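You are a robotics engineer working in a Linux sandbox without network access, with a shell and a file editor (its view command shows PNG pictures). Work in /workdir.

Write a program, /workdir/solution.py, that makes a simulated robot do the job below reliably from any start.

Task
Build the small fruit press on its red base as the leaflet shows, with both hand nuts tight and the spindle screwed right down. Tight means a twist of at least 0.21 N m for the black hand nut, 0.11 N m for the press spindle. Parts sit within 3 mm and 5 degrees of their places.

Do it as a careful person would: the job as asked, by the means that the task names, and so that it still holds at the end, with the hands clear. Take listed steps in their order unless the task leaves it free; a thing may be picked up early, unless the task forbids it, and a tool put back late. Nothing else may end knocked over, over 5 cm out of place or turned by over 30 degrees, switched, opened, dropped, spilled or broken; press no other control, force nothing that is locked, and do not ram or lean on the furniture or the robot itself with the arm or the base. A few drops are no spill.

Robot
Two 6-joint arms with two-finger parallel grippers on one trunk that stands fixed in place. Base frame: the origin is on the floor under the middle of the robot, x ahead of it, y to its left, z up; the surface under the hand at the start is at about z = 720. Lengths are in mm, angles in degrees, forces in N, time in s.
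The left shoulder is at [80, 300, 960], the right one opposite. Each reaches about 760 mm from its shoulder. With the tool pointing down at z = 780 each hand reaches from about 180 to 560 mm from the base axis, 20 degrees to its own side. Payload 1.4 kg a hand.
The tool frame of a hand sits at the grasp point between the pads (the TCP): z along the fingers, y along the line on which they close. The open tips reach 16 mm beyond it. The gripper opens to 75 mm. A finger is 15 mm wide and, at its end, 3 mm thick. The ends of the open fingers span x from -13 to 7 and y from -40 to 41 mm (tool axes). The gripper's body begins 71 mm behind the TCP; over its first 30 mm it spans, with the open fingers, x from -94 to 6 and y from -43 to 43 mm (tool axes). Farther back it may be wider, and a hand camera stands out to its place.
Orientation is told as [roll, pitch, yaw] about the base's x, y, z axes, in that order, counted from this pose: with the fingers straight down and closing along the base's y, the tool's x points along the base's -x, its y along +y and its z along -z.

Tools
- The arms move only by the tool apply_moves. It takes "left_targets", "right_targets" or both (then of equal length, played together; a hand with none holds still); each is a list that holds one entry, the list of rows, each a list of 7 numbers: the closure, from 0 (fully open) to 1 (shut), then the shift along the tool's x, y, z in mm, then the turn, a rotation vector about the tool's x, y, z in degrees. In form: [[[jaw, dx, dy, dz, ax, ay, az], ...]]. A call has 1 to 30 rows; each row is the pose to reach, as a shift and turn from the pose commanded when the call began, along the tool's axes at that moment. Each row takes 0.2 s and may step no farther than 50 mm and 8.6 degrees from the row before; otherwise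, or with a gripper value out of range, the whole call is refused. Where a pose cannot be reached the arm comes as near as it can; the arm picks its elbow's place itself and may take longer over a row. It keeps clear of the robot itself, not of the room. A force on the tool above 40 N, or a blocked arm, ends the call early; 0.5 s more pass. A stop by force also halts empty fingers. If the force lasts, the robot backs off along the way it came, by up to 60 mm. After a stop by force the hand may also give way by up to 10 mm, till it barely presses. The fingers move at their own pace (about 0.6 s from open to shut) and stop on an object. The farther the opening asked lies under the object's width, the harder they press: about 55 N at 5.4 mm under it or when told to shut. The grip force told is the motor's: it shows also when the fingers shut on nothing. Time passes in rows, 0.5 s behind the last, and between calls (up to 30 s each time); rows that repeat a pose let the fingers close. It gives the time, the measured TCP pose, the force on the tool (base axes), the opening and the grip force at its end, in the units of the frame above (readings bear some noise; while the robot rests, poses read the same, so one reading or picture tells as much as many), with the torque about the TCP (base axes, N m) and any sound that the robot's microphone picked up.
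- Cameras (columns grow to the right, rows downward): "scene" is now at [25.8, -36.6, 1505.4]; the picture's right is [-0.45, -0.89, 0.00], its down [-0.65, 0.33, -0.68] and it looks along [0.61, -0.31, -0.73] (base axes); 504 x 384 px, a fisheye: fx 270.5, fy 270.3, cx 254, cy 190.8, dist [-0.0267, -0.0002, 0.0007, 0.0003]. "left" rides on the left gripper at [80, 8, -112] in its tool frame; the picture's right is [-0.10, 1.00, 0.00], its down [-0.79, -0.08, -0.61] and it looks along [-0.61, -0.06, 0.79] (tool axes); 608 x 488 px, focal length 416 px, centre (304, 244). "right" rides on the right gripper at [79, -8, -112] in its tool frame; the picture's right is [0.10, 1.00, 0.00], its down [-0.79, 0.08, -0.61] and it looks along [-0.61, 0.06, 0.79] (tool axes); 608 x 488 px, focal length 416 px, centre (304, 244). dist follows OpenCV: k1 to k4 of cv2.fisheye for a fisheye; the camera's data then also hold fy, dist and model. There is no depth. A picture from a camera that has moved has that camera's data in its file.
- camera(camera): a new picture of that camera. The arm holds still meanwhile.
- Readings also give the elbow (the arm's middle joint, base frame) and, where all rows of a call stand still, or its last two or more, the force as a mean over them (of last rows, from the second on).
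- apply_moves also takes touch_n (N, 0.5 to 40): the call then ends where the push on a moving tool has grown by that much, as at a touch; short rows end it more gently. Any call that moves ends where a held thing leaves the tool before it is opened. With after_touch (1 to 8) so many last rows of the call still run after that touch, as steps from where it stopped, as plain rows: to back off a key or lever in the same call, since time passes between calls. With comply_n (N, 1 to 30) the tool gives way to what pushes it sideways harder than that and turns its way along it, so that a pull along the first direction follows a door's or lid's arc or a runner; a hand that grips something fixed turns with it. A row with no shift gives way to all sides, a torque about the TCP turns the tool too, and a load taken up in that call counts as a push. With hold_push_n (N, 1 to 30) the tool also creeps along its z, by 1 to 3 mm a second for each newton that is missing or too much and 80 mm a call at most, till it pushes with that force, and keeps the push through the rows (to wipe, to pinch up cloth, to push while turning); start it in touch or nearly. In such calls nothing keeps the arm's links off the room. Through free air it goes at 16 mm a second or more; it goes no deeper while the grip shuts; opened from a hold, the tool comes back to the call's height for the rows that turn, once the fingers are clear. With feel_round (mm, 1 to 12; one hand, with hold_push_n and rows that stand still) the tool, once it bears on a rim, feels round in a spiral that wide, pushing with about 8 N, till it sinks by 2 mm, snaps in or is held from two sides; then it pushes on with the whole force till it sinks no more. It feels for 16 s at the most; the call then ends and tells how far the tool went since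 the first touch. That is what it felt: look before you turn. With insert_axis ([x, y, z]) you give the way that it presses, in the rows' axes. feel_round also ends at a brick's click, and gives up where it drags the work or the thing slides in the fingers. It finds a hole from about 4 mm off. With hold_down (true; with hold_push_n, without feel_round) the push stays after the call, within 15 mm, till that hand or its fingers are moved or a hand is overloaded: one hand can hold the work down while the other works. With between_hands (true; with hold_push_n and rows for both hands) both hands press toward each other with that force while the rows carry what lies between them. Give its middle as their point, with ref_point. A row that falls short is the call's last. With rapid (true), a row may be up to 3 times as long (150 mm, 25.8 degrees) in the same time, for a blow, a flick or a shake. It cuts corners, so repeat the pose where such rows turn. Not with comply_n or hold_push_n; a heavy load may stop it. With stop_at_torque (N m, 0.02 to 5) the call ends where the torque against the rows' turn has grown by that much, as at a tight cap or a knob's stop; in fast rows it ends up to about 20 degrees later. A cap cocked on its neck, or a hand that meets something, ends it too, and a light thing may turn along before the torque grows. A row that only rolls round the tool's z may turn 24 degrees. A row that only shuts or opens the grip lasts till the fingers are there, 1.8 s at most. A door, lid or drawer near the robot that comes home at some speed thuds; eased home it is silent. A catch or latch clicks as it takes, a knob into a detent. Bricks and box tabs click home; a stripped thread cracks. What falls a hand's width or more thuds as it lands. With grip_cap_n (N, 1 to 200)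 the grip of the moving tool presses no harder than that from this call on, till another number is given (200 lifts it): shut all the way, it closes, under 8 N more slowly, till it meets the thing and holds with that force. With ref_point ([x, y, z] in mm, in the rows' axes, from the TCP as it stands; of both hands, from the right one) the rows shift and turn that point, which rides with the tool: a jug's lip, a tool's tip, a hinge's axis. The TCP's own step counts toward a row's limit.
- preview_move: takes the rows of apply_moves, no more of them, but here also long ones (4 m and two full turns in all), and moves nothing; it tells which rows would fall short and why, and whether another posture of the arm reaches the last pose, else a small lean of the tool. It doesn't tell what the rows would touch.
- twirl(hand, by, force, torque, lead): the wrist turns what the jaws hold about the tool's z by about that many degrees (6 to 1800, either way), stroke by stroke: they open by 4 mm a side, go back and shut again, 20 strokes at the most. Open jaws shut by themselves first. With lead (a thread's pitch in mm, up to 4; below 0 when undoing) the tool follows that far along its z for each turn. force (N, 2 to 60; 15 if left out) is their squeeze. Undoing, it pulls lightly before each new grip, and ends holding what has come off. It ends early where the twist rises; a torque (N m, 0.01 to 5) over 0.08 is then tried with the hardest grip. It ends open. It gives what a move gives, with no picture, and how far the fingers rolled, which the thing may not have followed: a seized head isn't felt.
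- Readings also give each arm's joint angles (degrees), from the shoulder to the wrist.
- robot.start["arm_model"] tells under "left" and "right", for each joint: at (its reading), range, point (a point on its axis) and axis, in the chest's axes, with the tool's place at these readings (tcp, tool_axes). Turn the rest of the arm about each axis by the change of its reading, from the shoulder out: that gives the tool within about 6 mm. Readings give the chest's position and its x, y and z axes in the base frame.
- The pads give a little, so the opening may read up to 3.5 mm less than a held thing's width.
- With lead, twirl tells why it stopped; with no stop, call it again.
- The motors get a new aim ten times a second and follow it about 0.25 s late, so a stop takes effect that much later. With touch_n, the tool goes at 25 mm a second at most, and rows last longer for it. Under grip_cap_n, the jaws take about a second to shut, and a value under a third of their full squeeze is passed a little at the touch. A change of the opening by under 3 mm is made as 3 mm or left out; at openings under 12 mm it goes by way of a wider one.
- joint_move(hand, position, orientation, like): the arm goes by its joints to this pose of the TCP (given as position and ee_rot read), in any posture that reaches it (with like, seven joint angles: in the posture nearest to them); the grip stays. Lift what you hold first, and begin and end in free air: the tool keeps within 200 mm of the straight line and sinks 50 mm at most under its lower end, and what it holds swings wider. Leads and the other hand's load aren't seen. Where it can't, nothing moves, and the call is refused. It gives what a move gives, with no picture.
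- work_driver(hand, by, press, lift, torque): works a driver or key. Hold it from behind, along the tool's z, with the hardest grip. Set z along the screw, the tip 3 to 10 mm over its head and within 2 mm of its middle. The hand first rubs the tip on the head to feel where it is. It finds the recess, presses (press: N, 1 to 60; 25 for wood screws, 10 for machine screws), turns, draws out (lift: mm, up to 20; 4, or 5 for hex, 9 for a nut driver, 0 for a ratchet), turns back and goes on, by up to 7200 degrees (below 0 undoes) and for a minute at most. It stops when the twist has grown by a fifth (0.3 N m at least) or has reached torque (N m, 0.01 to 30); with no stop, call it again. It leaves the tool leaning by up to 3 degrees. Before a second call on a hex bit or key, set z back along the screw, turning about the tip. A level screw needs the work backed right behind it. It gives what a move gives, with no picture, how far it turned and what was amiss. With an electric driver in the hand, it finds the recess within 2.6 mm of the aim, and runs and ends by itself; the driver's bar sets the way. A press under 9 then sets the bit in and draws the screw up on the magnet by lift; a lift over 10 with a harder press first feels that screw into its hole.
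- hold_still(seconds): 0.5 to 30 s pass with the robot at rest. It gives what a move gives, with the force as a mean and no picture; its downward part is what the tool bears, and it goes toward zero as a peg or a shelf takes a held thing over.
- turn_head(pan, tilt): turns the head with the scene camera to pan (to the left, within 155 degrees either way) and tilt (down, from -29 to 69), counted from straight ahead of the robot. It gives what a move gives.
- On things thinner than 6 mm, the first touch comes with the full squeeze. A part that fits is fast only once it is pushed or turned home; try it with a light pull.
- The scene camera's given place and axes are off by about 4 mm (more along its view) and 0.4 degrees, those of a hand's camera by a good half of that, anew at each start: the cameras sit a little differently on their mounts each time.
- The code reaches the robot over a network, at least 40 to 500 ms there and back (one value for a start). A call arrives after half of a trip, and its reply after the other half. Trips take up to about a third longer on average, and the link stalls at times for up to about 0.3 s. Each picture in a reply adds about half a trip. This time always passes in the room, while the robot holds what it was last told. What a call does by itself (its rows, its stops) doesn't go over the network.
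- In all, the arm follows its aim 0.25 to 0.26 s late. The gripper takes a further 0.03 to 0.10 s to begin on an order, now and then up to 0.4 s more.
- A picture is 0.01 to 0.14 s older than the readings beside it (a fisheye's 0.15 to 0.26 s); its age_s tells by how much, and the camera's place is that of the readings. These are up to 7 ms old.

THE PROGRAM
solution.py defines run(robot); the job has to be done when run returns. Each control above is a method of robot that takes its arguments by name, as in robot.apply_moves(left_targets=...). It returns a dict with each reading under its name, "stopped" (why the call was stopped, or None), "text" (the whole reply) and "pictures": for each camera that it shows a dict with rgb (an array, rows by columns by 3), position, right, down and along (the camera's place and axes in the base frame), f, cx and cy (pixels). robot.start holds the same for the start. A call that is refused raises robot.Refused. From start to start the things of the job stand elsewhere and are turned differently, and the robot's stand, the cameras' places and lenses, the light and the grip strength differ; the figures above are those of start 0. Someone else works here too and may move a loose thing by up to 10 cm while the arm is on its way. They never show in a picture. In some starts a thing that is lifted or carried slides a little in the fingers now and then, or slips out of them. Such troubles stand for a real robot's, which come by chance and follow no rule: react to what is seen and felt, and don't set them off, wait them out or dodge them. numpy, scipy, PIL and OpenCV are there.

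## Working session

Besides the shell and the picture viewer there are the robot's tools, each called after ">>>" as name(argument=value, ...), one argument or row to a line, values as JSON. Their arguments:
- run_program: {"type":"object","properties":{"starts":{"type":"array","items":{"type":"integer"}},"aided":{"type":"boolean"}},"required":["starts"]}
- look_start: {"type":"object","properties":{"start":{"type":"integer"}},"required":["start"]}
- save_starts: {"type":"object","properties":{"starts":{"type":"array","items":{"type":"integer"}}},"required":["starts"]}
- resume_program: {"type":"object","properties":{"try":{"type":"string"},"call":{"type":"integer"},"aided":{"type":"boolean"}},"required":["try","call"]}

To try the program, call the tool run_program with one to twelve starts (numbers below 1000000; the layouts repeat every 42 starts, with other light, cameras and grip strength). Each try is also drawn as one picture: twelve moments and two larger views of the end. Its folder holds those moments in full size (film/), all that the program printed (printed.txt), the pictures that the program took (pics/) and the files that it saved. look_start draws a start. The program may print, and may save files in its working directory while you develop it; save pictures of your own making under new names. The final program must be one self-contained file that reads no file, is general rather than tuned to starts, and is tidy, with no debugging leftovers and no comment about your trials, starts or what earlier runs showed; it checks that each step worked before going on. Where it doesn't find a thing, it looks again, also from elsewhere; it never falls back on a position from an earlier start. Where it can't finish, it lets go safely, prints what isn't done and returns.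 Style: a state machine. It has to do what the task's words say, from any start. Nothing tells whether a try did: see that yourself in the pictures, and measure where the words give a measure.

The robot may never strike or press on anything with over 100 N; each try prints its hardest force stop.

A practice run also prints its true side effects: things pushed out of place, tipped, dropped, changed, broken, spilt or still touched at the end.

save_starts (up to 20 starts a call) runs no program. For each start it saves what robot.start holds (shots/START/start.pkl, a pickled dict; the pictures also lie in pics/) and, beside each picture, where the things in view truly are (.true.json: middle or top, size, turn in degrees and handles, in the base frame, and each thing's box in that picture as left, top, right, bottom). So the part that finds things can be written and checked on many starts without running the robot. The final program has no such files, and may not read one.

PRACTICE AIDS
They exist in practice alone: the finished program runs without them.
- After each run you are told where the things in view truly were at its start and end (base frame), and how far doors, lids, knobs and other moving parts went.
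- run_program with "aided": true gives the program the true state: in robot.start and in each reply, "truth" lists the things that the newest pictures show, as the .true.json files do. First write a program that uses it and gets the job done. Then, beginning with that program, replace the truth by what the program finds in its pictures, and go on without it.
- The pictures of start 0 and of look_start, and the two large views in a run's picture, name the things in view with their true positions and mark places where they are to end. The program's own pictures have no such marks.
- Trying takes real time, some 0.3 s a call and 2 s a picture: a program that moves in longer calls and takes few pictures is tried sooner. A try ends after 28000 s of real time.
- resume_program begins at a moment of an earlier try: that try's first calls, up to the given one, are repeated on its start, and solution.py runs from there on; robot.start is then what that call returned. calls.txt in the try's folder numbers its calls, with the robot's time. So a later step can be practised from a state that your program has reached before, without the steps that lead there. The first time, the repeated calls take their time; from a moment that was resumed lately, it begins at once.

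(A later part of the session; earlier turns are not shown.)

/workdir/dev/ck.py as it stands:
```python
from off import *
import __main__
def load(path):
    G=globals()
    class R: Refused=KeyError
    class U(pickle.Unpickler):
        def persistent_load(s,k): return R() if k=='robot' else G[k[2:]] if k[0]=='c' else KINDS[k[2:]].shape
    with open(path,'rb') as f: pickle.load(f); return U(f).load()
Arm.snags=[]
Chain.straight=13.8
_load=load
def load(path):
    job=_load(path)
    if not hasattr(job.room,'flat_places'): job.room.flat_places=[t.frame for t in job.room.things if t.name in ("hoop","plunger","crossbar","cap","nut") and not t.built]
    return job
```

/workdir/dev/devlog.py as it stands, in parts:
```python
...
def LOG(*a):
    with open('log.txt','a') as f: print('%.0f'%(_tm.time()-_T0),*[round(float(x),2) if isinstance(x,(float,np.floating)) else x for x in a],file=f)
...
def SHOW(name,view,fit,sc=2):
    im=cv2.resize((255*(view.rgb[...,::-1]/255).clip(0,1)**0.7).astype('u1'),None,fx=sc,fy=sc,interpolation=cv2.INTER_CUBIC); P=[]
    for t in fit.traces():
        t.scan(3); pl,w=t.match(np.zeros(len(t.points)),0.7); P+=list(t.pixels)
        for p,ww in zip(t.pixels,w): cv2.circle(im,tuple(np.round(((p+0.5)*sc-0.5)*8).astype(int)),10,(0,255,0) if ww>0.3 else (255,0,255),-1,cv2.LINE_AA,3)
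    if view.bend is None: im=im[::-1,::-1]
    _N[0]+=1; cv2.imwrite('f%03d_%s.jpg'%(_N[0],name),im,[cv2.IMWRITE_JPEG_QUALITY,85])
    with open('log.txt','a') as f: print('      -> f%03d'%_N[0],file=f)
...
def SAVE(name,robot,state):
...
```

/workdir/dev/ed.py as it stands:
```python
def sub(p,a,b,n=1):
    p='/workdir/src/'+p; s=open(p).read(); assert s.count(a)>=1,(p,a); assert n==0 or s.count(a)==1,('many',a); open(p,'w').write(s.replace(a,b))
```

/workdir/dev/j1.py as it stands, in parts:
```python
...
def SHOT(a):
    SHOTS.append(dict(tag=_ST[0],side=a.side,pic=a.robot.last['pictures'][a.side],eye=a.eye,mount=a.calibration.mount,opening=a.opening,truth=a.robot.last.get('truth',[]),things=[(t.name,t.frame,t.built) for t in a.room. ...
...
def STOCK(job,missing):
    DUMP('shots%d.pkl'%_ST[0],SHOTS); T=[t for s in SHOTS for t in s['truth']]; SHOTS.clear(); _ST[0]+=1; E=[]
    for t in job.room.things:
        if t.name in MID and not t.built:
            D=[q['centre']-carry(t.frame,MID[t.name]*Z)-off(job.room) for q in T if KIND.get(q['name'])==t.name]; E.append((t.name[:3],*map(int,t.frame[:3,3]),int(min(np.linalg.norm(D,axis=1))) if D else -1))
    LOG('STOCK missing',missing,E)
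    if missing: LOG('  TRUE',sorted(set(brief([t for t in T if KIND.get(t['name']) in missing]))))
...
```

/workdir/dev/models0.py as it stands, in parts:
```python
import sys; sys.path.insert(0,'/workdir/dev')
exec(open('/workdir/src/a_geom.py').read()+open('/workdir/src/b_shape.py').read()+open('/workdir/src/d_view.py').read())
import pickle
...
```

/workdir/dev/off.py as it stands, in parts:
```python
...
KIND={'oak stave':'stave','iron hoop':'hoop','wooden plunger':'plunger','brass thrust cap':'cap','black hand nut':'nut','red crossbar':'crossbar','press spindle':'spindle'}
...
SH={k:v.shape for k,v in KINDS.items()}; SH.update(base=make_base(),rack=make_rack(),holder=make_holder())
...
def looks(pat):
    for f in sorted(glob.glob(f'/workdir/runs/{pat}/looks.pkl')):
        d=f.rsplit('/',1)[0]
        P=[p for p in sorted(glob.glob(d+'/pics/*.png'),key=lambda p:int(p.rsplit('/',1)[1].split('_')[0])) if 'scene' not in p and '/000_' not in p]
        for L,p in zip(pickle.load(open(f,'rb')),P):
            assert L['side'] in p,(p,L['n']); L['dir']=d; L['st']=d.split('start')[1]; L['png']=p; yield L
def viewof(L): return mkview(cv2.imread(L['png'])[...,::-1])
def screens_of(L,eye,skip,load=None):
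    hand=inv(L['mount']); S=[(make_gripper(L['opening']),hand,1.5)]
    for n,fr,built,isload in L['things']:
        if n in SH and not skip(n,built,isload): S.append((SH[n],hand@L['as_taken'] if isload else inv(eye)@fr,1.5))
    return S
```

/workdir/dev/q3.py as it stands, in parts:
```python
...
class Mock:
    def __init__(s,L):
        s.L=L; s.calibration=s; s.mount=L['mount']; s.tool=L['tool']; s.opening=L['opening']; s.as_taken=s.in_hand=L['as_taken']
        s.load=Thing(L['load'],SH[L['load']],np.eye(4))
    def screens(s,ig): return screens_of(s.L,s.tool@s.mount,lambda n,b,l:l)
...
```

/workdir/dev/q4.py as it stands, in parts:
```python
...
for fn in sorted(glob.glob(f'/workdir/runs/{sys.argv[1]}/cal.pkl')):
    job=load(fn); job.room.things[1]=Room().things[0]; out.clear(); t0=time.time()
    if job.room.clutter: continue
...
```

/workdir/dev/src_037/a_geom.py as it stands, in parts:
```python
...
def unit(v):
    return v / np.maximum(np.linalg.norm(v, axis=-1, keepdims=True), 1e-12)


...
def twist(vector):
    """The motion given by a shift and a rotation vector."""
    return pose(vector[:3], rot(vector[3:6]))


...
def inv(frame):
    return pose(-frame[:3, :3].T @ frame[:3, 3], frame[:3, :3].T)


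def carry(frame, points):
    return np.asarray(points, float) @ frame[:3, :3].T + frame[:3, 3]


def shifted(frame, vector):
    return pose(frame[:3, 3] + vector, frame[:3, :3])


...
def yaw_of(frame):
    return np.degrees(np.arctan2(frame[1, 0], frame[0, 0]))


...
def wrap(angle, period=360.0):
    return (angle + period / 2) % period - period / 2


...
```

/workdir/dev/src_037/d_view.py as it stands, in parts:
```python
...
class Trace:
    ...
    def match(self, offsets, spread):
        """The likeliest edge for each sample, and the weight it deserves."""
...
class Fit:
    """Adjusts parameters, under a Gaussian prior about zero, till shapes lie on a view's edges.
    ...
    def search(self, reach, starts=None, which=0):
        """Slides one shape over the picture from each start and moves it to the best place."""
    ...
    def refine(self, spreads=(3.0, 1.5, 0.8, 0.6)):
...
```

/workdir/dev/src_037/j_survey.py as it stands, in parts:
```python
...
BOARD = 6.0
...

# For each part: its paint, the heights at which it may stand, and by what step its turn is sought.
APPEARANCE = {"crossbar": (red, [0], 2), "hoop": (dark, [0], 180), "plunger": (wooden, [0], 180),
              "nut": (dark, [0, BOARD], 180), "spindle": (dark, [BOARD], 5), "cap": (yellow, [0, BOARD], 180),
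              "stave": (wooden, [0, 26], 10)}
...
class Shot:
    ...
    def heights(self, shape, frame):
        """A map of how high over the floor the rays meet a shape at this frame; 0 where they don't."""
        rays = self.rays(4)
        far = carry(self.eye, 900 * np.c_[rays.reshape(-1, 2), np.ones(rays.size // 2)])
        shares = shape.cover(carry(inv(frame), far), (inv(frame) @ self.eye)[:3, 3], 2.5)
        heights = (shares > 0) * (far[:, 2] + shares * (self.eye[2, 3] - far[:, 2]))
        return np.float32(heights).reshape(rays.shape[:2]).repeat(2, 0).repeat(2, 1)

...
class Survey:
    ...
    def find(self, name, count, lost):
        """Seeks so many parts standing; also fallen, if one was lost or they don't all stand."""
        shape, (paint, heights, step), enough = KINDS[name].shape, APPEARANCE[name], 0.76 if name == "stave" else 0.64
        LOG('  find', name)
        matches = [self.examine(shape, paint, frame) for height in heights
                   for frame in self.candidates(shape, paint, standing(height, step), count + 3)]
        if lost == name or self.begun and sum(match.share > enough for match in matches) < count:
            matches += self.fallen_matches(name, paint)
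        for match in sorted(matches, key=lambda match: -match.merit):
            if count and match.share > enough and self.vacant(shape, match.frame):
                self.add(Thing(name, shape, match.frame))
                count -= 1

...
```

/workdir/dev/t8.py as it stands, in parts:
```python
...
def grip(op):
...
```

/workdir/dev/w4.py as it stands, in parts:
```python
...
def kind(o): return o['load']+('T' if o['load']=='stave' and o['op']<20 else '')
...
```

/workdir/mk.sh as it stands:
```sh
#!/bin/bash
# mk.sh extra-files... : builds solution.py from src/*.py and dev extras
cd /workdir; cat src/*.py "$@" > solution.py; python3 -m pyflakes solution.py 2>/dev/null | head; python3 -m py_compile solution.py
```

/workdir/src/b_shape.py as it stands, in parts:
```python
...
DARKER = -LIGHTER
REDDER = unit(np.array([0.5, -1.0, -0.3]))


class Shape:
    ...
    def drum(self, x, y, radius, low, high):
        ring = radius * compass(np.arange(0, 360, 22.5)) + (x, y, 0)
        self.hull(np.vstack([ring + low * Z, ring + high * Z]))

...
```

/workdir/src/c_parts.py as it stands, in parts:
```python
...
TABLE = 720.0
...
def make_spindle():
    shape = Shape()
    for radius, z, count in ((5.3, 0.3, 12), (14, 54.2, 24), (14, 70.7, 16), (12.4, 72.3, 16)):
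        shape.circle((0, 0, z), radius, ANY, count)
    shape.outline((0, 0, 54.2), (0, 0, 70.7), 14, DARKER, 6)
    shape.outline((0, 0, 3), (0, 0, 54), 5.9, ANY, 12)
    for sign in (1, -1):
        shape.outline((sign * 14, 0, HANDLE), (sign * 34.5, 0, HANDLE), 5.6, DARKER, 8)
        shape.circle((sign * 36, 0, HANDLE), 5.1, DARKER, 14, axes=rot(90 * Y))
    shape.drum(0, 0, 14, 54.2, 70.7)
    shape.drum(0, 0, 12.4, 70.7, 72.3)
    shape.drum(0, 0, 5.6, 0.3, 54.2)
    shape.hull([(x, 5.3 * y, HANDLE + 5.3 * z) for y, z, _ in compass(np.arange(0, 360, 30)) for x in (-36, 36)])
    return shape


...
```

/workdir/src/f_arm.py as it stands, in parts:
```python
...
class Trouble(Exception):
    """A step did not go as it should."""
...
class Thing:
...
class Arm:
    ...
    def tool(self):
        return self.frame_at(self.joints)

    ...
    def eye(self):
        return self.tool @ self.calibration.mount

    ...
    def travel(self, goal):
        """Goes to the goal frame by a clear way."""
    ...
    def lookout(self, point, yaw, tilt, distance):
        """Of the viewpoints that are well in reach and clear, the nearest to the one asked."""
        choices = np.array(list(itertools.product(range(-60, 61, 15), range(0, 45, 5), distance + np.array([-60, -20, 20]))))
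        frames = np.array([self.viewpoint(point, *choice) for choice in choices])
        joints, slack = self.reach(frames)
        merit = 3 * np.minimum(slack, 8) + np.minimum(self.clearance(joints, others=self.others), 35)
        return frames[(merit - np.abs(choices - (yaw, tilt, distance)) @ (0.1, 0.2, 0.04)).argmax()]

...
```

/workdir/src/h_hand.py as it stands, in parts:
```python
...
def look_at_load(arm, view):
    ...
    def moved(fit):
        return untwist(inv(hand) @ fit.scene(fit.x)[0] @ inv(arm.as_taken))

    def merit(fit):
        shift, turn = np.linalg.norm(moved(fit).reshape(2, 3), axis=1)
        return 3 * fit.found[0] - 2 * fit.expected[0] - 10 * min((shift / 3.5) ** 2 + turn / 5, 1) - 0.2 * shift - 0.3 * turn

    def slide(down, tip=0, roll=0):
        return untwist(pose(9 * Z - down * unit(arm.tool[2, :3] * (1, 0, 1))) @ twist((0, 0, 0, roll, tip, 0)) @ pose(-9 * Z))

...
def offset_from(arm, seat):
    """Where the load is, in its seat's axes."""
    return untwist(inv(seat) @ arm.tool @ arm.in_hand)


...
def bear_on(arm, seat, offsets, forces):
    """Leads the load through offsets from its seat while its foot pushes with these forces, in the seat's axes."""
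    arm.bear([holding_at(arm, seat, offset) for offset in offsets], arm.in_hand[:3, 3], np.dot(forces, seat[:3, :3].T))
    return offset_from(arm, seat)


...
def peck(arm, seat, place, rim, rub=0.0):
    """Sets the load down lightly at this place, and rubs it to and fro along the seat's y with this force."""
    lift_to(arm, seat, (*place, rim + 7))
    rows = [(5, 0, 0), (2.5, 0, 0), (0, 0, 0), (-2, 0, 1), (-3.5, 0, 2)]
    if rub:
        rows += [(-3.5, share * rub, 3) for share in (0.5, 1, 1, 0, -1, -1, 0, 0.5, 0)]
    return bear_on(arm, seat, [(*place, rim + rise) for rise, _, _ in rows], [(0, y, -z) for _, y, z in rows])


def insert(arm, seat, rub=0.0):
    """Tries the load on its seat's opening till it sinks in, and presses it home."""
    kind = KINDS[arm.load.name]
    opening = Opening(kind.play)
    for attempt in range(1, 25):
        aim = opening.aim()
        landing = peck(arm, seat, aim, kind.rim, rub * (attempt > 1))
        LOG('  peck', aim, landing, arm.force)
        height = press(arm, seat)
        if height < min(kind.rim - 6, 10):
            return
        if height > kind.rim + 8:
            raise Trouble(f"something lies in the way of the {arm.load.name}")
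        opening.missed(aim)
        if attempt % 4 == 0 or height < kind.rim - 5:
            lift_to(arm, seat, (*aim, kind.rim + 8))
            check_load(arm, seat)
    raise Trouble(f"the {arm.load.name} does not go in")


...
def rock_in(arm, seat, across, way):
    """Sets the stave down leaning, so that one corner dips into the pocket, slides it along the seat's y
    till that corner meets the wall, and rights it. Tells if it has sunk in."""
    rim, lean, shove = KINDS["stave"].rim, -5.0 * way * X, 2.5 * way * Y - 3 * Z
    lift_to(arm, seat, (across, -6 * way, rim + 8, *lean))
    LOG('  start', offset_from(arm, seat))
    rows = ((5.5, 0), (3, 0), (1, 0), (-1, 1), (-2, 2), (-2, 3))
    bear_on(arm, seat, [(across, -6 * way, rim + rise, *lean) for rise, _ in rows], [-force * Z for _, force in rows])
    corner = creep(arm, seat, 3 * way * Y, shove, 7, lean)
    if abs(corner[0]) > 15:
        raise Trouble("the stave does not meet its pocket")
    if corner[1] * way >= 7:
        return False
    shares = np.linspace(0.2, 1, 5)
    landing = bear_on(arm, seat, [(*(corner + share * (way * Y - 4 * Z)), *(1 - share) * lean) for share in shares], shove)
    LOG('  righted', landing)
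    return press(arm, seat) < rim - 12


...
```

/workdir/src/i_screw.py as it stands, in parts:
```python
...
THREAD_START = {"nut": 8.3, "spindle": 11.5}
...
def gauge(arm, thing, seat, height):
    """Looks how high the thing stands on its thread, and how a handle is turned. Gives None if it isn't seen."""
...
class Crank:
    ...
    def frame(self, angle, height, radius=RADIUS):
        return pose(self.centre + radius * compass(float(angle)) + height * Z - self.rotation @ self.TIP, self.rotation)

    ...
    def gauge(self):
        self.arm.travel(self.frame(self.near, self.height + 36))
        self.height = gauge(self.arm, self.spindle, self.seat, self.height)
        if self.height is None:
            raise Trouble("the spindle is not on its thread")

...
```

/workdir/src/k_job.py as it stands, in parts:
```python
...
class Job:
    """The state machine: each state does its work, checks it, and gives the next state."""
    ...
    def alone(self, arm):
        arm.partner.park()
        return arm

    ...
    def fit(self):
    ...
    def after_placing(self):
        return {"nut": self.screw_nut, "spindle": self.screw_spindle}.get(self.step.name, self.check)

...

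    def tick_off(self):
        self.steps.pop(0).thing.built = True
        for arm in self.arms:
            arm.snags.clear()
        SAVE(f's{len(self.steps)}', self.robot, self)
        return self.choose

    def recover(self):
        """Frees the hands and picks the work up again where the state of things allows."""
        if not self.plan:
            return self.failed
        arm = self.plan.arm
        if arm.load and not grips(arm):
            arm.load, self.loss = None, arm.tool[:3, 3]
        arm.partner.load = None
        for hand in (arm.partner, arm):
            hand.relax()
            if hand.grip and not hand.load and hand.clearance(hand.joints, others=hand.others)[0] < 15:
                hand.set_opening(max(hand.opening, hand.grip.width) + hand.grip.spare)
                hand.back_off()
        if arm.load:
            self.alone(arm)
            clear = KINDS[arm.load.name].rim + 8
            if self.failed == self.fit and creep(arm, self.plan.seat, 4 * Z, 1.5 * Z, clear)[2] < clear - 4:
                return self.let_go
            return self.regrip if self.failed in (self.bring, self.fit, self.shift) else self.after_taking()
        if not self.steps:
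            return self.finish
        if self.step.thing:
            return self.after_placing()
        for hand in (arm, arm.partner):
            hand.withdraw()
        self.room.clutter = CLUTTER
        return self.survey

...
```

```bash
cd /workdir/dev; pkill -f q11.py; python3 - <<'E'
from ed import sub
sub('c_parts.py','''((5.3, 0.3, 12), (14, 54.2, 24), (14, 70.7, 16), (12.4, 72.3, 16))''','''((5.3, 0.3, 12), (14, 53.8, 24), (14, 70.4, 12), (12.4, 71.5, 16))''')
sub('c_parts.py','''(0, 0, 54.2), (0, 0, 70.7), 14''','''(0, 0, 53.8), (0, 0, 70.4), 14''')
sub('c_parts.py','''    shape.drum(0, 0, 14, 54.2, 70.7)
    shape.drum(0, 0, 12.4, 70.7, 72.3)
    shape.drum(0, 0, 5.6, 0.3, 54.2)''','''    shape.drum(0, 0, 14, 53.8, 70.4)
    shape.drum(0, 0, 12.4, 70.4, 71.5)
    shape.drum(0, 0, 5.6, 0.3, 53.8)''')
sub('h_hand.py','''        shift, turn = np.linalg.norm(moved(fit).reshape(2, 3), axis=1)
        return 3 * fit.found[0] - 2 * fit.expected[0] - 10 * min((shift / 3.5) ** 2 + turn / 5, 1) - 0.2 * shift - 0.3 * turn
''','''        shift, turn = np.linalg.norm(moved(fit).reshape(2, 3), axis=1)
        rise = arm.tool[2, :3] @ carry(inv(hand) @ fit.scene(fit.x)[0], arm.grip.frame[:3, 3])
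        doubt = 10 * min((shift / 3.5) ** 2 + turn / 5, 1) + 0.2 * shift + 0.3 * turn + 5 * max(rise - 2.5, 0)
        return 3 * fit.found[0] - 2 * fit.expected[0] - doubt
''')
s=open('q3.py').read()
s=s.replace("        s.load=Thing(","        s.grip=s; s.frame=inv(L.get('first',L['as_taken']))\n        s.load=Thing(")
open('q3.py','w').write(s)
E
cat > q13.py <<'E'
# gauge against truth
from off import *
import core,time
core.SHOW=lambda *a:0
info=[]; core.LOG=lambda *a: info.append(a)
class M:
    def __init__(s,L,thing):
        s.L=L; s.calibration=s; s.mount=L['mount']; s.eye=L['tool']@s.mount; s.thing=thing
    def look(s): return viewof(s.L)
    def sight_base(s,v):
        marks=[t for t in s.L['things'] if t[0] in('base','crossbar')]; eye=s.eye
        sc=screens_of(s.L,eye,lambda n,b,l:n in('base','crossbar'))
        f=Fit(v,[SH[m[0]] for m in marks],lambda x:[inv(eye@twist(x))@m[1] for m in marks],[2,2,2,.3,.3,.3],sc).refine()
        if f.found.sum()>=max(20,.65*f.expected.sum()): s.eye=eye@twist(f.x)
    def screens(s,ig): return screens_of(s.L,s.eye,lambda n,b,l:n==s.thing.name and not b)
for L in looks(sys.argv[1]):
    if L['load']: continue
    base=[t[1] for t in L['things'] if t[0]=='base']
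    if not base: continue
    base=base[0]
    T=[t for t in L['things'] if t[0] in sys.argv[2] and not t[2] and t[1][2,3]>880 and abs(t[1][0,3]-base[0,3])<5]
    if not T or np.linalg.norm(L['tool'][:2,3]-T[0][1][:2,3])>60 or not glob.glob(L['dir']+'/f%03d_%s.jpg'%(L['f'],T[0][0])): continue
    name,fr=T[0][:2]; z0={'nut':913,'spindle':890.3}[name]; seat=shifted(fr,(z0-fr[2,3])*Z); th=Thing(name,SH[name],fr)
    tr=[t for t in L['truth'] if KIND.get(t['name'])==name and np.linalg.norm(np.array(t['centre'])-fr[:3,3])<60]
    h=gauge(M(L,th),th,seat,fr[2,3]-z0); g=info[-1]
    print(L['st'],L['f'],name,'prior %.1f'%(fr[2,3]-z0),'h',h and round(h,1),'true',tr and tr[0]['foot_top_z'][0]-z0,g[3],g[4],'yaw err %.0f'%wrap(yaw_of(th.frame)-tr[0]['yaw'],90) if name=='spindle' and tr else '')
E
(python3 q13.py '037*' spindle > a1.txt 2>&1 &  python3 q13.py '037_start[67][3469]' nut > a2.txt 2>&1; wait); cat a1.txt; paste - - < a2.txt | cut -c1-150
```

```text
62 99 spindle prior 9.0 h 10.5 true [] [81] [0.81] 
62 100 spindle prior -0.0 h 0.8 true [] [66] [0.72] 
64 115 spindle prior 12.1 h 10.6 true [] [92] [0.82] 
64 116 spindle prior 0.2 h 0.8 true [] [67] [0.77] 
66 103 spindle prior 10.2 h 10.5 true [] [83] [0.78] 
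66 104 spindle prior 0.0 h 0.7 true [] [76] [0.79] 
69 103 spindle prior 9.7 h 10.3 true [] [82] [0.76] 
69 104 spindle prior 0.0 h 0.8 true [] [72] [0.75] 
70 104 spindle prior 10.5 h 10.3 true [] [87] [0.83] 
70 105 spindle prior 0.1 h 0.6 true [] [82] [0.85] 
79 104 spindle prior 11.6 h 10.6 true [] [84] [0.76] 
79 105 spindle prior 0.0 h 0.7 true [] [81] [0.79] 
80 114 spindle prior 12.2 h 10.7 true [] [75] [0.71] 
80 115 spindle prior 0.0 h 1.1 true [] [70] [0.71] 
64 80 nut prior 9.4 h 8.9 true 9.0 [71] [0.83] 	64 81 nut prior 7.5 h 7.2 true 7.0 [66] [0.76] 
64 82 nut prior 5.2 h 5.2 true 5.0 [65] [0.75] 	64 83 nut prior 3.2 h 3.2 true 3.0 [70] [0.8] 
64 84 nut prior 1.2 h 1.4 true 1.0 [67] [0.89] 	64 85 nut prior 0.1 h -0.1 true 0.0 [66] [0.88] 
64 95 nut prior 9.1 h 9.5 true 9.0 [70] [0.83] 	64 96 nut prior 8.0 h 7.8 true 7.0 [66] [0.77] 
64 97 nut prior 5.8 h 5.7 true 5.0 [66] [0.77] 	64 98 nut prior 3.7 h 3.6 true 3.0 [66] [0.77] 
64 99 nut prior 1.6 h 1.7 true 1.0 [69] [0.8] 	64 100 nut prior 0.2 h 0.6 true 0.0 [62] [0.83] 
66 78 nut prior 9.0 h 9.1 true 9.0 [71] [0.86] 	66 79 nut prior 7.6 h 7.0 true 7.0 [65] [0.76] 
66 80 nut prior 5.1 h 5.2 true 5.0 [68] [0.8] 	66 81 nut prior 3.2 h 3.1 true 3.0 [67] [0.79] 
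66 82 nut prior 1.1 h 0.9 true 1.0 [61] [0.81] 	66 83 nut prior -0.4 h 0.1 true 0.0 [64] [0.85] 
66 93 nut prior 9.5 h 9.3 true 9.0 [59] [0.78] 	66 94 nut prior 7.5 h 7.6 true 7.0 [63] [0.78] 
66 95 nut prior 5.3 h 5.4 true 5.0 [66] [0.81] 	66 96 nut prior 3.0 h 3.0 true 2.0 [70] [0.86] 
66 97 nut prior 0.7 h 1.0 true 0.0 [61] [0.81] 	66 98 nut prior 0.9 h 1.0 true 0.0 [59] [0.8] 
69 76 nut prior 8.7 h 8.5 true 9.0 [65] [0.76] 	69 77 nut prior 7.0 h 7.0 true 7.0 [65] [0.75] 
69 78 nut prior 5.0 h 4.9 true 5.0 [70] [0.8] 	69 79 nut prior 2.9 h 3.3 true 3.0 [70] [0.8] 
69 80 nut prior 1.3 h 1.0 true 1.0 [60] [0.8] 	69 81 nut prior -0.3 h 0.1 true 0.0 [66] [0.88] 
69 93 nut prior 10.1 h 9.7 true 9.0 [64] [0.83] 	69 94 nut prior 8.0 h 7.8 true 7.0 [65] [0.81] 
69 95 nut prior 5.5 h 5.6 true 5.0 [68] [0.85] 	69 96 nut prior 3.3 h 3.3 true 2.0 [67] [0.84] 
69 97 nut prior 1.0 h 1.1 true 0.0 [62] [0.83] 	69 98 nut prior 0.9 h 1.1 true 0.0 [66] [0.88] 
73 82 nut prior 3.8 h 8.5 true 9.0 [64] [0.75] 	73 83 nut prior 3.8 h 8.6 true 9.0 [66] [0.78] 
73 84 nut prior 3.8 h 8.6 true 9.0 [64] [0.74] 	73 85 nut prior 3.8 h 8.5 true 9.0 [63] [0.73] 
73 86 nut prior 3.8 h 8.5 true 9.0 [64] [0.75] 	73 87 nut prior 3.8 h 8.6 true 9.0 [66] [0.78] 
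73 88 nut prior 3.8 h 8.6 true 9.0 [66] [0.78] 	73 89 nut prior 3.8 h 8.5 true 9.0 [67] [0.79] 
79 79 nut prior 8.3 h 9.0 true 9.0 [73] [0.86] 	79 80 nut prior 7.6 h 7.5 true 7.0 [72] [0.83] 
79 81 nut prior 5.5 h 5.3 true 5.0 [67] [0.77] 	79 82 nut prior 3.3 h 3.3 true 3.0 [71] [0.82] 
79 83 nut prior 1.4 h 1.6 true 1.0 [72] [0.83] 	79 84 nut prior 0.1 h 0.1 true 0.0 [63] [0.84] 
79 92 nut prior 8.6 h 9.6 true 9.0 [65] [0.78] 	79 93 nut prior 8.0 h 7.7 true 7.0 [63] [0.74] 
79 94 nut prior 5.7 h 5.7 true 5.0 [64] [0.75] 	79 95 nut prior 3.7 h 3.9 true 3.0 [62] [0.73] 
79 96 nut prior 1.9 h 1.9 true 1.0 [59] [0.69] 	79 97 nut prior 0.5 h 0.9 true 0.0 [61] [0.81] 
```

```bash
cd /workdir/runs; for s in 69 80 62; do echo == $s; awk '/find cap/{p=1;n++} /STOCK/{if(p&&n==1)print; p=0} p&&n==1' 037_start$s/log.txt | awk '{ if ($NF>0.5 || /STOCK/) print }' | cut -c1-330; done; for s in 69 80 62 64 66 70 79; do grep -A14 "MOVE nut left" 037_start$s/log.txt | grep -e "fit nut" -e grasp -e MOVE | cut -c1-110 | head -4;  grep -m1 "load nut" 037_start$s/log.txt; done
```

```text
== 69
148   find cap
150    exam [454.8  248.44 720.  ] -90.0 113 113 0.9 1.0
150    exam [644.8  233.44 720.  ] -90.0 102 171 0.56 0.88
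150    exam [ 392.3  -531.56  720.  ] -90.0 24 59 0.34 0.92
152    exam [452.3  248.44 726.  ] -90.0 110 110 0.9 1.0
152    exam [ 389.8  -529.06  726.  ] -90.0 25 59 0.35 0.92
153 STOCK missing [] [('sta', 410, 127, 728, 1), ('sta', 453, 130, 728, 0), ('sta', 496, 132, 728, 0), ('sta', 538, 135, 728, 0), ('sta', 581, 138, 728, 0), ('sta', 377, -234, 728, 1), ('sta', 420, -234, 728, 1), ('sta', 463, -234, 728, 1), ('sta', 506, -234, 728, 0), ('sta', 549, -234, 728, 0), ('cro', 344, -63, 719, 1), ('hoo'
== 80
148   find cap
150    exam [388.88 238.39 720.  ] -90.0 118 118 0.91 0.93
151    exam [578.88 233.39 720.  ] -90.0 77 144 0.49 0.78
151    exam [ 391.38 -541.61  720.  ] -90.0 26 59 0.37 0.9
154    exam [386.38 238.39 726.  ] -90.0 118 118 0.91 0.93
155    exam [ 388.88 -539.11  726.  ] -90.0 22 59 0.31 0.9
156 STOCK missing [] [('sta', 342, 145, 728, 0), ('sta', 385, 142, 728, 0), ('sta', 428, 138, 728, 0), ('sta', 471, 134, 728, 0), ('sta', 514, 131, 728, 0), ('sta', 355, -239, 728, 0), ('sta', 398, -237, 728, 0), ('sta', 440, -236, 728, 0), ('sta', 483, -235, 728, 0), ('sta', 526, -233, 728, 0), ('cro', 303, -59, 719, 1), ('hoo'
== 62
140   find cap
143    exam [294.22 240.58 720.  ] -90.0 98 100 0.88 0.99
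143    exam [484.22 240.58 720.  ] -90.0 53 94 0.5 0.65
143    exam [ 376.72 -529.42  720.  ] -90.0 24 59 0.34 0.9
144    exam [421.72 338.08 720.  ] -90.0 18 119 0.14 0.7
147    exam [291.72 240.58 726.  ] -90.0 97 98 0.88 1.0
147    exam [ 374.22 -524.42  726.  ] -90.0 23 59 0.32 0.88
148    exam [421.72 338.08 726.  ] -90.0 20 119 0.15 0.66
148 STOCK missing [] [('sta', 372, 139, 728, 1), ('sta', 415, 138, 728, 1), ('sta', 458, 137, 728, 1), ('sta', 501, 136, 728, 1), ('sta', 543, 135, 728, 1), ('sta', 394, -237, 728, 1), ('sta', 437, -234, 728, 1), ('sta', 480, -231, 728, 1), ('sta', 523, -228, 728, 1), ('sta', 566, -225, 728, 1), ('cro', 295, 21, 718, 1), ('hoo',
956 MOVE nut left 14.93 (32, 25) [570.59 251.28 726.29] 0.0 [480.12  48.44 913.  ] final
964   fit nut [ 1.19  0.72 -1.22  0.07 -0.   -0.  ] [67] [0.85]
966   fit nut [-0.03  0.57  0.12  0.06 -0.05 -0.  ] [63] [0.76]
968   grasp err [ 0.85 -0.48 -0.26 -0.05  0.21 -0.07]
977   load nut [ 0.49  0.04  0.61 -0.01  0.16  0.  ] [48] [0.81] op 30.7
1065 MOVE nut left 15.47 (32, 25) [504.66 248.01 726.44] 0.0 [478.9   40.89 913.  ] final
1074   fit nut [ 0.9  -0.55 -1.05  0.09 -0.06 -0.  ] [67] [0.85]
1077   fit nut [ 0.46 -0.03 -0.02  0.06  0.04 -0.  ] [67] [0.81]
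1078   grasp err [ 0.4   0.19  0.44  0.17  0.25 -0.05]
1088   load nut [ 1.19 -0.07  0.01 -0.01 -0.21  0.01] [50] [0.85] op 30.7
970 MOVE nut left 14.96 (32, 25) [409.69 252.36 726.15] 0.0 [467.63  50.57 913.  ] final
979   fit nut [ 1.63  0.36 -1.46  0.03 -0.09  0.  ] [64] [0.8]
981   fit nut [ 0.81 -0.52  0.62  0.03 -0.06 -0.  ] [62] [0.75]
982   grasp err [ 0.64 -0.46  0.17  0.02 -0.13 -0.24]
992   load nut [ 1.45 -0.06  0.29 -0.02 -0.    0.01] [44] [0.75] op 30.6
1023 MOVE nut left 15.47 (32, 25) [539.19 254.51 725.98] 0.0 [478.31  57.04 913.  ] final
1031   fit nut [ 1.73 -0.23 -1.3   0.04  0.03 -0.  ] [68] [0.85]
1033   fit nut [ 0.63  0.49  0.18  0.03 -0.02 -0.  ] [66] [0.8]
1034   grasp err [-0.54 -0.17 -0.37 -0.1   0.15 -0.1 ]
1044   load nut [ 1.17  0.08 -0.96  0.    0.24 -0.  ] [46] [0.77] op 30.3
988 MOVE nut left 15.61 (32, 20) [532.56 219.54 726.19] 0.0 [467.76  38.52 913.  ] final
996   fit nut [ 0.06  0.12 -0.76  0.11 -0.05  0.  ] [64] [0.85]
998   fit nut [ 0.8   1.04 -0.42  0.01 -0.07 -0.  ] [65] [0.82]
1001   grasp err [ 0.38  0.3   0.56 -0.05  0.17  0.07]
1009   load nut [-1.3   0.06 -0.46 -0.02  0.17  0.01] [50] [0.91] op 30.7
994 MOVE nut left 15.46 (32, 25) [434.15 253.22 725.74] 0.0 [472.64  50.97 913.  ] final
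1003   fit nut [ 1.27  0.07 -1.45  0.08 -0.02  0.  ] [65] [0.82]
1005   fit nut [0.33 0.22 0.67 0.05 0.   0.  ] [66] [0.8]
1006   grasp err [0.72 0.16 0.63 0.05 0.3  0.05]
1016   load nut [ 0.39 -0.08  0.61  0.06  2.97 -0.02] [47] [0.78] op 30.6
1049 MOVE nut left 15.47 (32, 25) [532.53 242.62 726.27] 0.0 [475.94  48.11 913.  ] final
1058   fit nut [ 0.5   0.6  -0.62  0.11 -0.06 -0.  ] [68] [0.86]
1060   fit nut [ 0.32 -0.92 -1.1   0.02 -0.02 -0.  ] [65] [0.79]
1061   grasp err [-0.5   0.48 -1.2   0.13 -0.22 -0.01]
1072   load nut [-0.12  0.06 -0.78 -0.01 -0.08  0.  ] [49] [0.83] op 30.6
```

```bash
cd /workdir/dev; python3 - <<'E'
from ed import sub
sub('j_survey.py','''"nut": (dark, [0, BOARD], 180), "spindle": (dark, [BOARD], 5), "cap": (yellow, [0, BOARD], 180),''','''"nut": (dark, [BOARD, 0], 180), "spindle": (dark, [BOARD], 5), "cap": (yellow, [BOARD, 0], 180),''')
sub('j_survey.py','''# For each part: its paint, the heights at which it may stand, and by what step its turn is sought.''','''# For each part: its paint, the heights at which it may stand (the likeliest first), and by what step its turn is sought.''')
sub('j_survey.py','''        for match in sorted(matches, key=lambda match: -match.merit):''','''        for match in sorted(matches, key=lambda match: 12 * (abs(match.frame[2, 3] - TABLE - heights[0]) > 3) - match.merit):''')
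sub('k_job.py','''    def tick_off(self):''','''    def inspect(self):
        """Looks from up to three sides if the part is still on its thread."""
        arm, step = self.alone(self.plan.arm), self.step
        for yaw in (0, 35, -35):
            arm.travel(arm.lookout(step.seat[:3, 3] + step.thing.shape.middle, yaw, 30, 230))
            if gauge(arm, step.thing, step.seat, 5) is not None:
                return self.after_placing()
        step.thing, self.loss = None, step.seat[:3, 3]
        raise Trouble(f"the {step.name} has come off its thread")

    def tick_off(self):''')
sub('k_job.py','''        if self.step.thing:
            return self.after_placing()
''','''        if self.step.thing:
            return self.inspect if self.step.name in THREAD_START else self.check
''')
E
cd ../runs; for s in 69 80 62 64 66 70 79; do echo == $s; awk '/STATE bring/{b=1} /MOVE/{m=$3} /STATE let_go/{b=0} b&&(m=="nut"||m=="spindle")' 037_start$s/log.txt | grep -e "base " -e "fit " -e landed -e turned | sed 's/  */ /g' | awk '/landed/{printf "L%s,%s:%s ", $3,$4,$7; next} /turned/{print "T"; next} /base/{printf "b%s%s ", substr($3,1,1), substr($0, index($0,"] [")+1); next} /fit/{printf "FIT%s ", substr($0,index($0,"["))}' | cut -c1-250; done
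```

```text
== 69
bl [20 95] [0.62 0.89] bl [55 82] [0.9 0.82] br [ 6 46] [0.46 0.82] FIT[-1.29 1.49 0.78 -0.03 -0.09 -0. ] [27] [0.87] FIT996 STATE fit t 933.9 call 476 L[0.,0.]:7.87 T
br [ 35 143] [0.88 0.91] br [ 64 114] [0.88 0.9 ] bl [19 57] [0.9 0.86] FIT[-1.76 -0.35 0.47 0.03 -0.11 -0. ] [26] [0.9] FIT1528 STATE fit t 1469.0 call 701 L[0.,0.]:0.02 T
bl [ 0 21] [0. 1.] br [ 8 100] [1. 0.96] FIT[-0.93 0.6 -1.34 -0.1 -1.09 0.09] [51] [0.85] FIT1875 STATE fit t 1807.0 call 847 L[0.,0.]:10.1 T
== 80
bl [18 95] [0.56 0.89] bl [31 90] [0.66 0.89] br [ 7 45] [0.58 0.82] FIT[-1.41 0.89 0.23 -0.01 -0.01 -0. ] [28] [0.9] FIT1111 STATE fit t 1049.7 call 530 L[0.,0.]:-0.79 T
L[0.,0.]:-0.48 T
br [ 71 139] [0.88 0.93] br [ 91 117] [0.87 0.93] bl [ 5 55] [0.31 0.9 ] FIT[ 0.01 -0.07 -0.36 -0.09 0.16 0. ] [23] [0.79] FIT1625 STATE fit t 1546.0 call 739 L[0.,0.]:0.52 T
bl [ 0 14] [0. 1.] br [ 13 105] [1. 0.98] FIT[-1.11 0.82 1.19 -0.07 0.4 -0.05] [42] [0.66] FIT1940 STATE fit t 1877.4 call 873 L[0.,0.]:12.19 T
== 62
bl [16 96] [0.52 0.91] bl [32 92] [0.57 0.93] br [10 47] [0.71 0.81] FIT[-1.94 1.69 0.74 0.03 -0.15 0. ] [29] [0.88] FIT1012 STATE fit t 920.0 call 521 L[0.,0.]:7.71 T
br [ 20 142] [0.59 0.92] br [ 47 140] [0.82 0.93] bl [ 3 49] [0.21 0.88] FIT[-0.33 -0.25 0.34 -0.13 0.11 -0. ] [28] [0.68] FIT1345 STATE fit t 1261.8 call 662 L[0.,0.]:-0.97 T
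bl [ 0 16] [0. 1.] br [ 10 101] [0.91 0.93] FIT[-1.42 0.54 0.21 0.05 -0.05 0.04] [56] [0.86] FIT1726 STATE fit t 1596.9 call 815 L[0.,0.]:9. T
== 64
bl [22 90] [0.79 0.87] bl [39 77] [0.93 0.81] br [ 9 45] [0.69 0.79] FIT[-1.79 1.78 0.82 -0.04 -0.21 0. ] [29] [0.85] FIT1061 STATE fit t 950.5 call 540 L[0.,0.]:1.26 T
br [ 73 134] [0.82 0.91] br [108 110] [0.86 0.91] bl [14 49] [0.82 0.78] FIT[-1.57 -0.64 1.67 0. -0.05 0. ] [19] [0.7] FIT1469 STATE fit t 1330.0 call 713 L[0.,0.]:-2.27 T
bl [ 0 19] [0. 1.] bl [ 0 47] [0. 0.92] bl [0 0] [0. 0.] FIT[ -1.34 -14.48 -0.66 0.02 0.05 0.32] [13] [0.16] br [187 0] [0.91 0. ] br [179 84] [0.95 0.95] br [105 16] [0.91 0.89] br [18 0] [1. 0.] bl [176 0] [0.91 0. ] bl [160 70] [0.89 1. ] bl [54 0
== 66
bl [25 85] [0.76 0.86] bl [55 72] [0.9 0.86] br [14 48] [0.78 0.77] FIT[ 0.73 0.06 -0.31 -0.05 -0.28 0. ] [29] [0.78] FIT1025 STATE fit t 947.0 call 483 L[0.,0.]:9.57 T
L[0.,0.]:9.4 T
br [126 107] [0.82 0.89] br [145 84] [0.87 0.88] bl [11 54] [0.69 0.87] FIT[-0.16 -0.72 0.82 -0.02 0.02 0. ] [21] [0.72] FIT1458 STATE fit t 1365.3 call 660 L[0.,0.]:9.75 T
bl [ 1 44] [1. 0.92] br [ 11 100] [0.92 0.95] FIT[-0.77 -0.57 -1.08 0.07 0.63 -0.06] [40] [0.58] FIT1826 STATE fit t 1722.4 call 812 L[0.,0.]:9.86 T
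== 70
bl [12 98] [0.4 0.92] bl [15 93] [0.36 0.92] br [ 8 45] [0.57 0.78] FIT[-1.84 1.33 0.4 -0.07 -0.07 -0. ] [29] [0.94] FIT1034 STATE fit t 923.1 call 534 L[0.,0.]:2.59 T
br [ 19 143] [0.42 0.92] br [ 39 141] [0.68 0.92] bl [18 48] [0.86 0.76] FIT[-1.96 -0.51 0.29 0.01 -0.07 0. ] [14] [0.64] FIT1371 STATE fit t 1251.6 call 673 L[0.,0.]:1.04 T
bl [ 0 26] [0. 1.] br [ 7 102] [0.88 0.96] FIT[ 0.21 0.13 -1.76 -0.01 -0.39 0.06] [39] [0.67] FIT1718 STATE fit t 1566.6 call 824 L[0.,0.]:-1.45 T
== 79
bl [23 96] [0.66 0.91] bl [28 89] [0.64 0.89] br [ 9 42] [0.69 0.76] FIT[-1.46 1.34 0.35 -0.02 -0.06 -0. ] [27] [0.87] FIT1097 STATE fit t 1039.0 call 551 L[0.,0.]:9.52 T
br [ 63 137] [0.76 0.92] bl [ 3 48] [0.23 0.87] FIT[-1.58 -0.22 1.52 -0.01 -0.01 -0. ] [26] [0.84] FIT1508 STATE fit t 1437.0 call 716 L[0.,0.]:8.82 T
bl [ 0 22] [0. 1.] bl [ 0 52] [0. 0.96] br [ 5 96] [0.71 0.95] FIT[ 3.04 -1.18 -1.02 0.16 0.21 0.01] [23] [0.49] FIT1845 STATE fit t 1786.0 call 855 L[0.,0.]:0.7 L[0.,0.]:11.1 T
```

```bash
cd /workdir/dev; sed -i 's/job.room.things\[1\]=Room().things\[0\];/job.room.things[1]=Room().things[0]; job.room.stand=Room().stand;/' q4.py; cat x2.py | head -30; (timeout 560 python3 q4.py '037*' > a1.txt 2>&1 &  timeout 560 python3 x2.py 037_62,037_64,037_66,037_69,037_70,037_73,037_79,037_80 > a2.txt 2>&1; wait); cat a1.txt | cut -c1-420; cut -c1-300 a2.txt
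```

```text
from off import *
import time,core,os
WANT=['stave']*10+['hoop','plunger','cap','crossbar','nut','nut','spindle']
def load(st,tag=0):
    S=pickle.load(open(f'/workdir/runs/{st}/shots{tag}.pkl','rb'))
    room=Room(); room.set_base([t[1] for t in S[0]['things'] if t[0]=='base'][0]); shots=[]; T=[]
    room.things+=[Thing(n,SH[n],f,True) for n,f,b in S[0]['things'] if b and n in KINDS]
    for s in S:
        shots.append(Shot(View(s['pic']),s['eye'],(make_gripper(s['opening']),inv(s['mount']),1.5))); T+=s['truth']
    return room,shots,T
if __name__=='__main__':
  if 'v' in sys.argv: core.LOG=lambda *a: print(*[round(float(x),2) if isinstance(x,float) else x for x in a])
  for st in sys.argv[1].split(','):
    st,tag=(st+':0').split(':')[:2]; run,st=st.split('_')
    t0=time.time(); room,shots,T=load(f'{run}_start{st}',int(tag)); W=list(WANT)
    for t in room.things:
        if t.name in W: W.remove(t.name)
    m=Survey(room,shots,bool(os.environ.get('LOST'))).take_stock(W,os.environ.get("LOST")); E=[]; off=np.r_[(475,-58)-room.base.frame[:2,3],0]
    for t in room.things:
        if t.name in MID and not t.built:
            TT=[q['centre']-off-carry(t.frame,MID[t.name]*Z) for q in T if KIND.get(q['name'])==t.name]; E.append(int(min(np.linalg.norm(TT,axis=1))) if TT else -1); E+=['lean%d'%lean_of(t.frame)]*int(t.fallen)
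    print(st,int(time.time()-t0),m,E,flush=True)
62 Wr30:12 Wr35:9 Wr40:4 Wr5:12 Wl25:12 Wr30:-2 Wr30:-3 Tr10:6 Wl20:6 Tl30:6 hoor15:7 plur30:-1 capr30:16 cror25:12[c41/41 s35 d299 n104] nutl25:15[c33/33 s30 d299 n30](l35/120) nutr35:14[c45/45 s25 d299 n32](r15/140) spil45:5[c25/25 s20 d300 n68] 30
64 Wr30:12 Wr35:7 Tr40:4 Wr10:9 Wl25:12 Wr30:-5 Wr30:-5 Tr10:1 Wl20:6 Tl25:7 hoor15:7 plur20:2 capl30:13 cror35:11[c45/41 s38 d300 n105] nutl25:15[c30/30 s25 d300 n30](l35/120) nutl0>:9 nutr20:13[c39/39 s31 d300 n27](r30/120) spil45:7[c36/36 s15 d300 n62] 36
66 Wr35:10 Wr30:11 Wr0:6 Wr5:13 Wl25:12 Wr30:-2 Wr30:-2 Tr10:7 Wl20:5 Tl30:6 hoor15:7 plur25:0 capl30:16 cror25:12[c45/40 s38 d300 n105] nutl20:16[c36/34 s39 d300 n46](l30/120) nutl15>:10 nutr15:15[c36/36 s35 d300 n30](r15/140) spil40:8[c40/40 s21 d300 n69] 34
69 Wr30:11 Wr30:12 Wr40:5 Wr5:13 Wl30:12 Wr30:-2 Wr30:-2 Tr10:6 Wl20:6 Tl30:6 hoor15:7 plur35:-4 capl30:13 cror30:6[c45/41 s35 d299 n117] nutl25:15[c34/34 s29 d299 n30](l35/120) nutl0>:7 nutr30:12[c38/38 s25 d299 n33](r15/140) spil45:5[c38/38 s19 d299 n65] 36
70 Wr35:10 Wr30:11 Wr40:4 Wr5:13 Wl25:12 Wr30:-2 Wr30:-3 Tr10:6 Tr25:9 Tl25:7 hoor15:7 plur40:-8 capr35:12 cror25:11[c43/43 s37 d300 n108] nutl25:15[c32/32 s30 d300 n30](l35/120) nutr35:14[c41/41 s11 d300 n26](r15/140) spil45:7[c40/40 s21 d300 n62] 28
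73 Wr30:12 Wr35:9 Tl40:3 Wr5:10 Wl30:11 Wr30:-4 Wr30:-5 Tr10:2 Tr25:8 Tl35:3 hoor15:7 plur25:2 capr35:15 cror35:10[c45/40 s29 d299 n107] nutl30:14[c28/28 s26 d299 n33](l35/90) nutr35:13[c40/40 s16 d299 n36](r25/120) spil50:3[c28/28 s17 d299 n69] 29
79 Wr30:11 Wr35:7 Tr40:3 Wr10:8 Wl25:12 Wr35:-5 Wr35:-6 Wl45:-12 Tr20:8 Tl25:7 hoor15:7 plur25:2 capl30:13 cror35:10[c45/40 s38 d300 n107] nutl25:15[c35/35 s24 d299 n30](l35/120) nutl15>:8 nutr20:13[c40/40 s31 d300 n28](r30/120) spil45:7[c42/42 s14 d300 n66] 30
80 Wr30:12 Wl40:4 Tr40:4 Wr5:11 Wl25:12 Wr30:-4 Wr30:-5 Tr10:1 Tr25:9 Tl25:7 hoor15:7 plur35:-6 capl30:13 cror35:11[c45/41 s38 d300 n106] nutl25:15[c34/34 s36 d299 n37](l30/120) nutl0>:9 nutr20:14[c34/34 s31 d300 n31](r30/120) spil45:7[c28/28 s17 d299 n73] 32
62 23 [] [1, 1, 1, 1, 1, 1, 1, 1, 1, 1, 1, 3, 2, 2, 2, -1, 2]
64 24 [] [3, 3, 2, 2, 2, 2, 2, 2, 2, 2, 3, 5, 4, 4, 4, -1, 4]
66 24 [] [0, 0, 0, 0, 0, 0, 0, 0, 0, 0, 1, 0, 0, 0, 0, -1, 0]
69 25 [] [1, 0, 0, 0, 0, 1, 1, 1, 0, 0, 1, 0, 1, 0, 0, -1, 1]
70 24 [] [0, 0, 0, 1, 0, 0, 0, 0, 0, 0, 1, 0, 2, 0, 0, -1, 1]
73 24 [] [0, 0, 0, 0, 0, 0, 0, 0, 0, 0, 1, 0, 1, 0, 0, -1, 0]
79 25 [] [1, 1, 1, 1, 1, 1, 1, 1, 1, 1, 1, 2, 1, 1, 1, -1, 1]
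80 24 [] [0, 0, 0, 0, 0, 0, 0, 0, 0, 0, 1, 0, 0, 0, 1, -1, 0]
```

```bash
cd /workdir; cat > dev/strip.py <<'E'
# builds the final solution (no debug calls) into the given path
import ast,glob,re,sys
text=''.join(open(f).read() for f in sorted(glob.glob('/workdir/src/*.py')))
out=[l for l in text.split('\n') if not re.match(r'\s*(LOG|SHOW|SAVE|SHOT|STOCK)\(',l)]
text='\n'.join(out).rstrip('\n')+'''


def run(robot):
    job = Job(robot)
    job.run(job.find_base)
'''
assert not re.search(r'LOG|SHOW|SAVE|SHOT\(|STOCK',text)
tree=ast.parse(text)
open(sys.argv[1],'w').write(text)
# crude check for unused locals and unused top-level names
names=[n.id for n in ast.walk(tree) if isinstance(n,ast.Name) and isinstance(n.ctx,ast.Load)]+[n.attr for n in ast.walk(tree) if isinstance(n,ast.Attribute) and isinstance(n.ctx,ast.Load)]
for n in ast.walk(tree):
    if isinstance(n,(ast.FunctionDef,ast.ClassDef)) and n.name not in names and not n.name.startswith('__'): print('unused def',n.name)
    if isinstance(n,ast.FunctionDef):
        st={m.id for m in ast.walk(n) if isinstance(m,ast.Name) and isinstance(m.ctx,ast.Store)}|{a.arg for a in n.args.args}
        ld={m.id for m in ast.walk(n) if isinstance(m,ast.Name) and isinstance(m.ctx,ast.Load)}
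        if st-ld-{'_','self'}: print('unused local',n.name,st-ld-{'_','self'})
for n in tree.body:
    if isinstance(n,ast.Assign):
        for m in ast.walk(n.targets[0]):
            if isinstance(m,ast.Name) and m.id not in names: print('unused const',m.id)
st={n.attr for n in ast.walk(tree) if isinstance(n,ast.Attribute) and isinstance(n.ctx,ast.Store)}
print('unused attrs',st-set(names),'lines',text.count('\n'),'longest',max(map(len,text.split('\n'))))
E
python3 dev/strip.py dev/final.py; ./mk.sh dev/devlog.py dev/j1.py; rm -rf dev/src_038; cp -r src dev/src_038
```

```text
unused local insert {'landing'}
unused local rock_in {'landing'}
unused local red {'b'}
unused const REDDER
unused attrs set() lines 2555 longest 139
```

```bash
cd /workdir/dev; python3 - <<'E'
from ed import sub
sub('b_shape.py','''REDDER = unit(np.array([0.5, -1.0, -0.3]))
''','')
sub('h_hand.py','''        landing = peck(arm, seat, aim, kind.rim, rub * (attempt > 1))
        LOG('  peck', aim, landing, arm.force)''','''        peck(arm, seat, aim, kind.rim, rub * (attempt > 1))
        LOG('  peck', aim, offset_from(arm, seat), arm.force)''')
sub('h_hand.py','''    return bear_on(arm, seat, [(*place, rim + rise)''','''    bear_on(arm, seat, [(*place, rim + rise)''')
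sub('h_hand.py','''    landing = bear_on(arm, seat, [(*(corner''','''    bear_on(arm, seat, [(*(corner''')
sub('h_hand.py','''LOG('  righted', landing)''','''LOG('  righted', offset_from(arm, seat))''')
E
grep -l REDDER *.py | head -3; cd ..; ./mk.sh dev/devlog.py dev/j1.py; rm -rf dev/src_038; cp -r src dev/src_038; python3 dev/strip.py dev/final.py
```

```text
final.py
unused local red {'b'}
unused attrs set() lines 2554 longest 139
```

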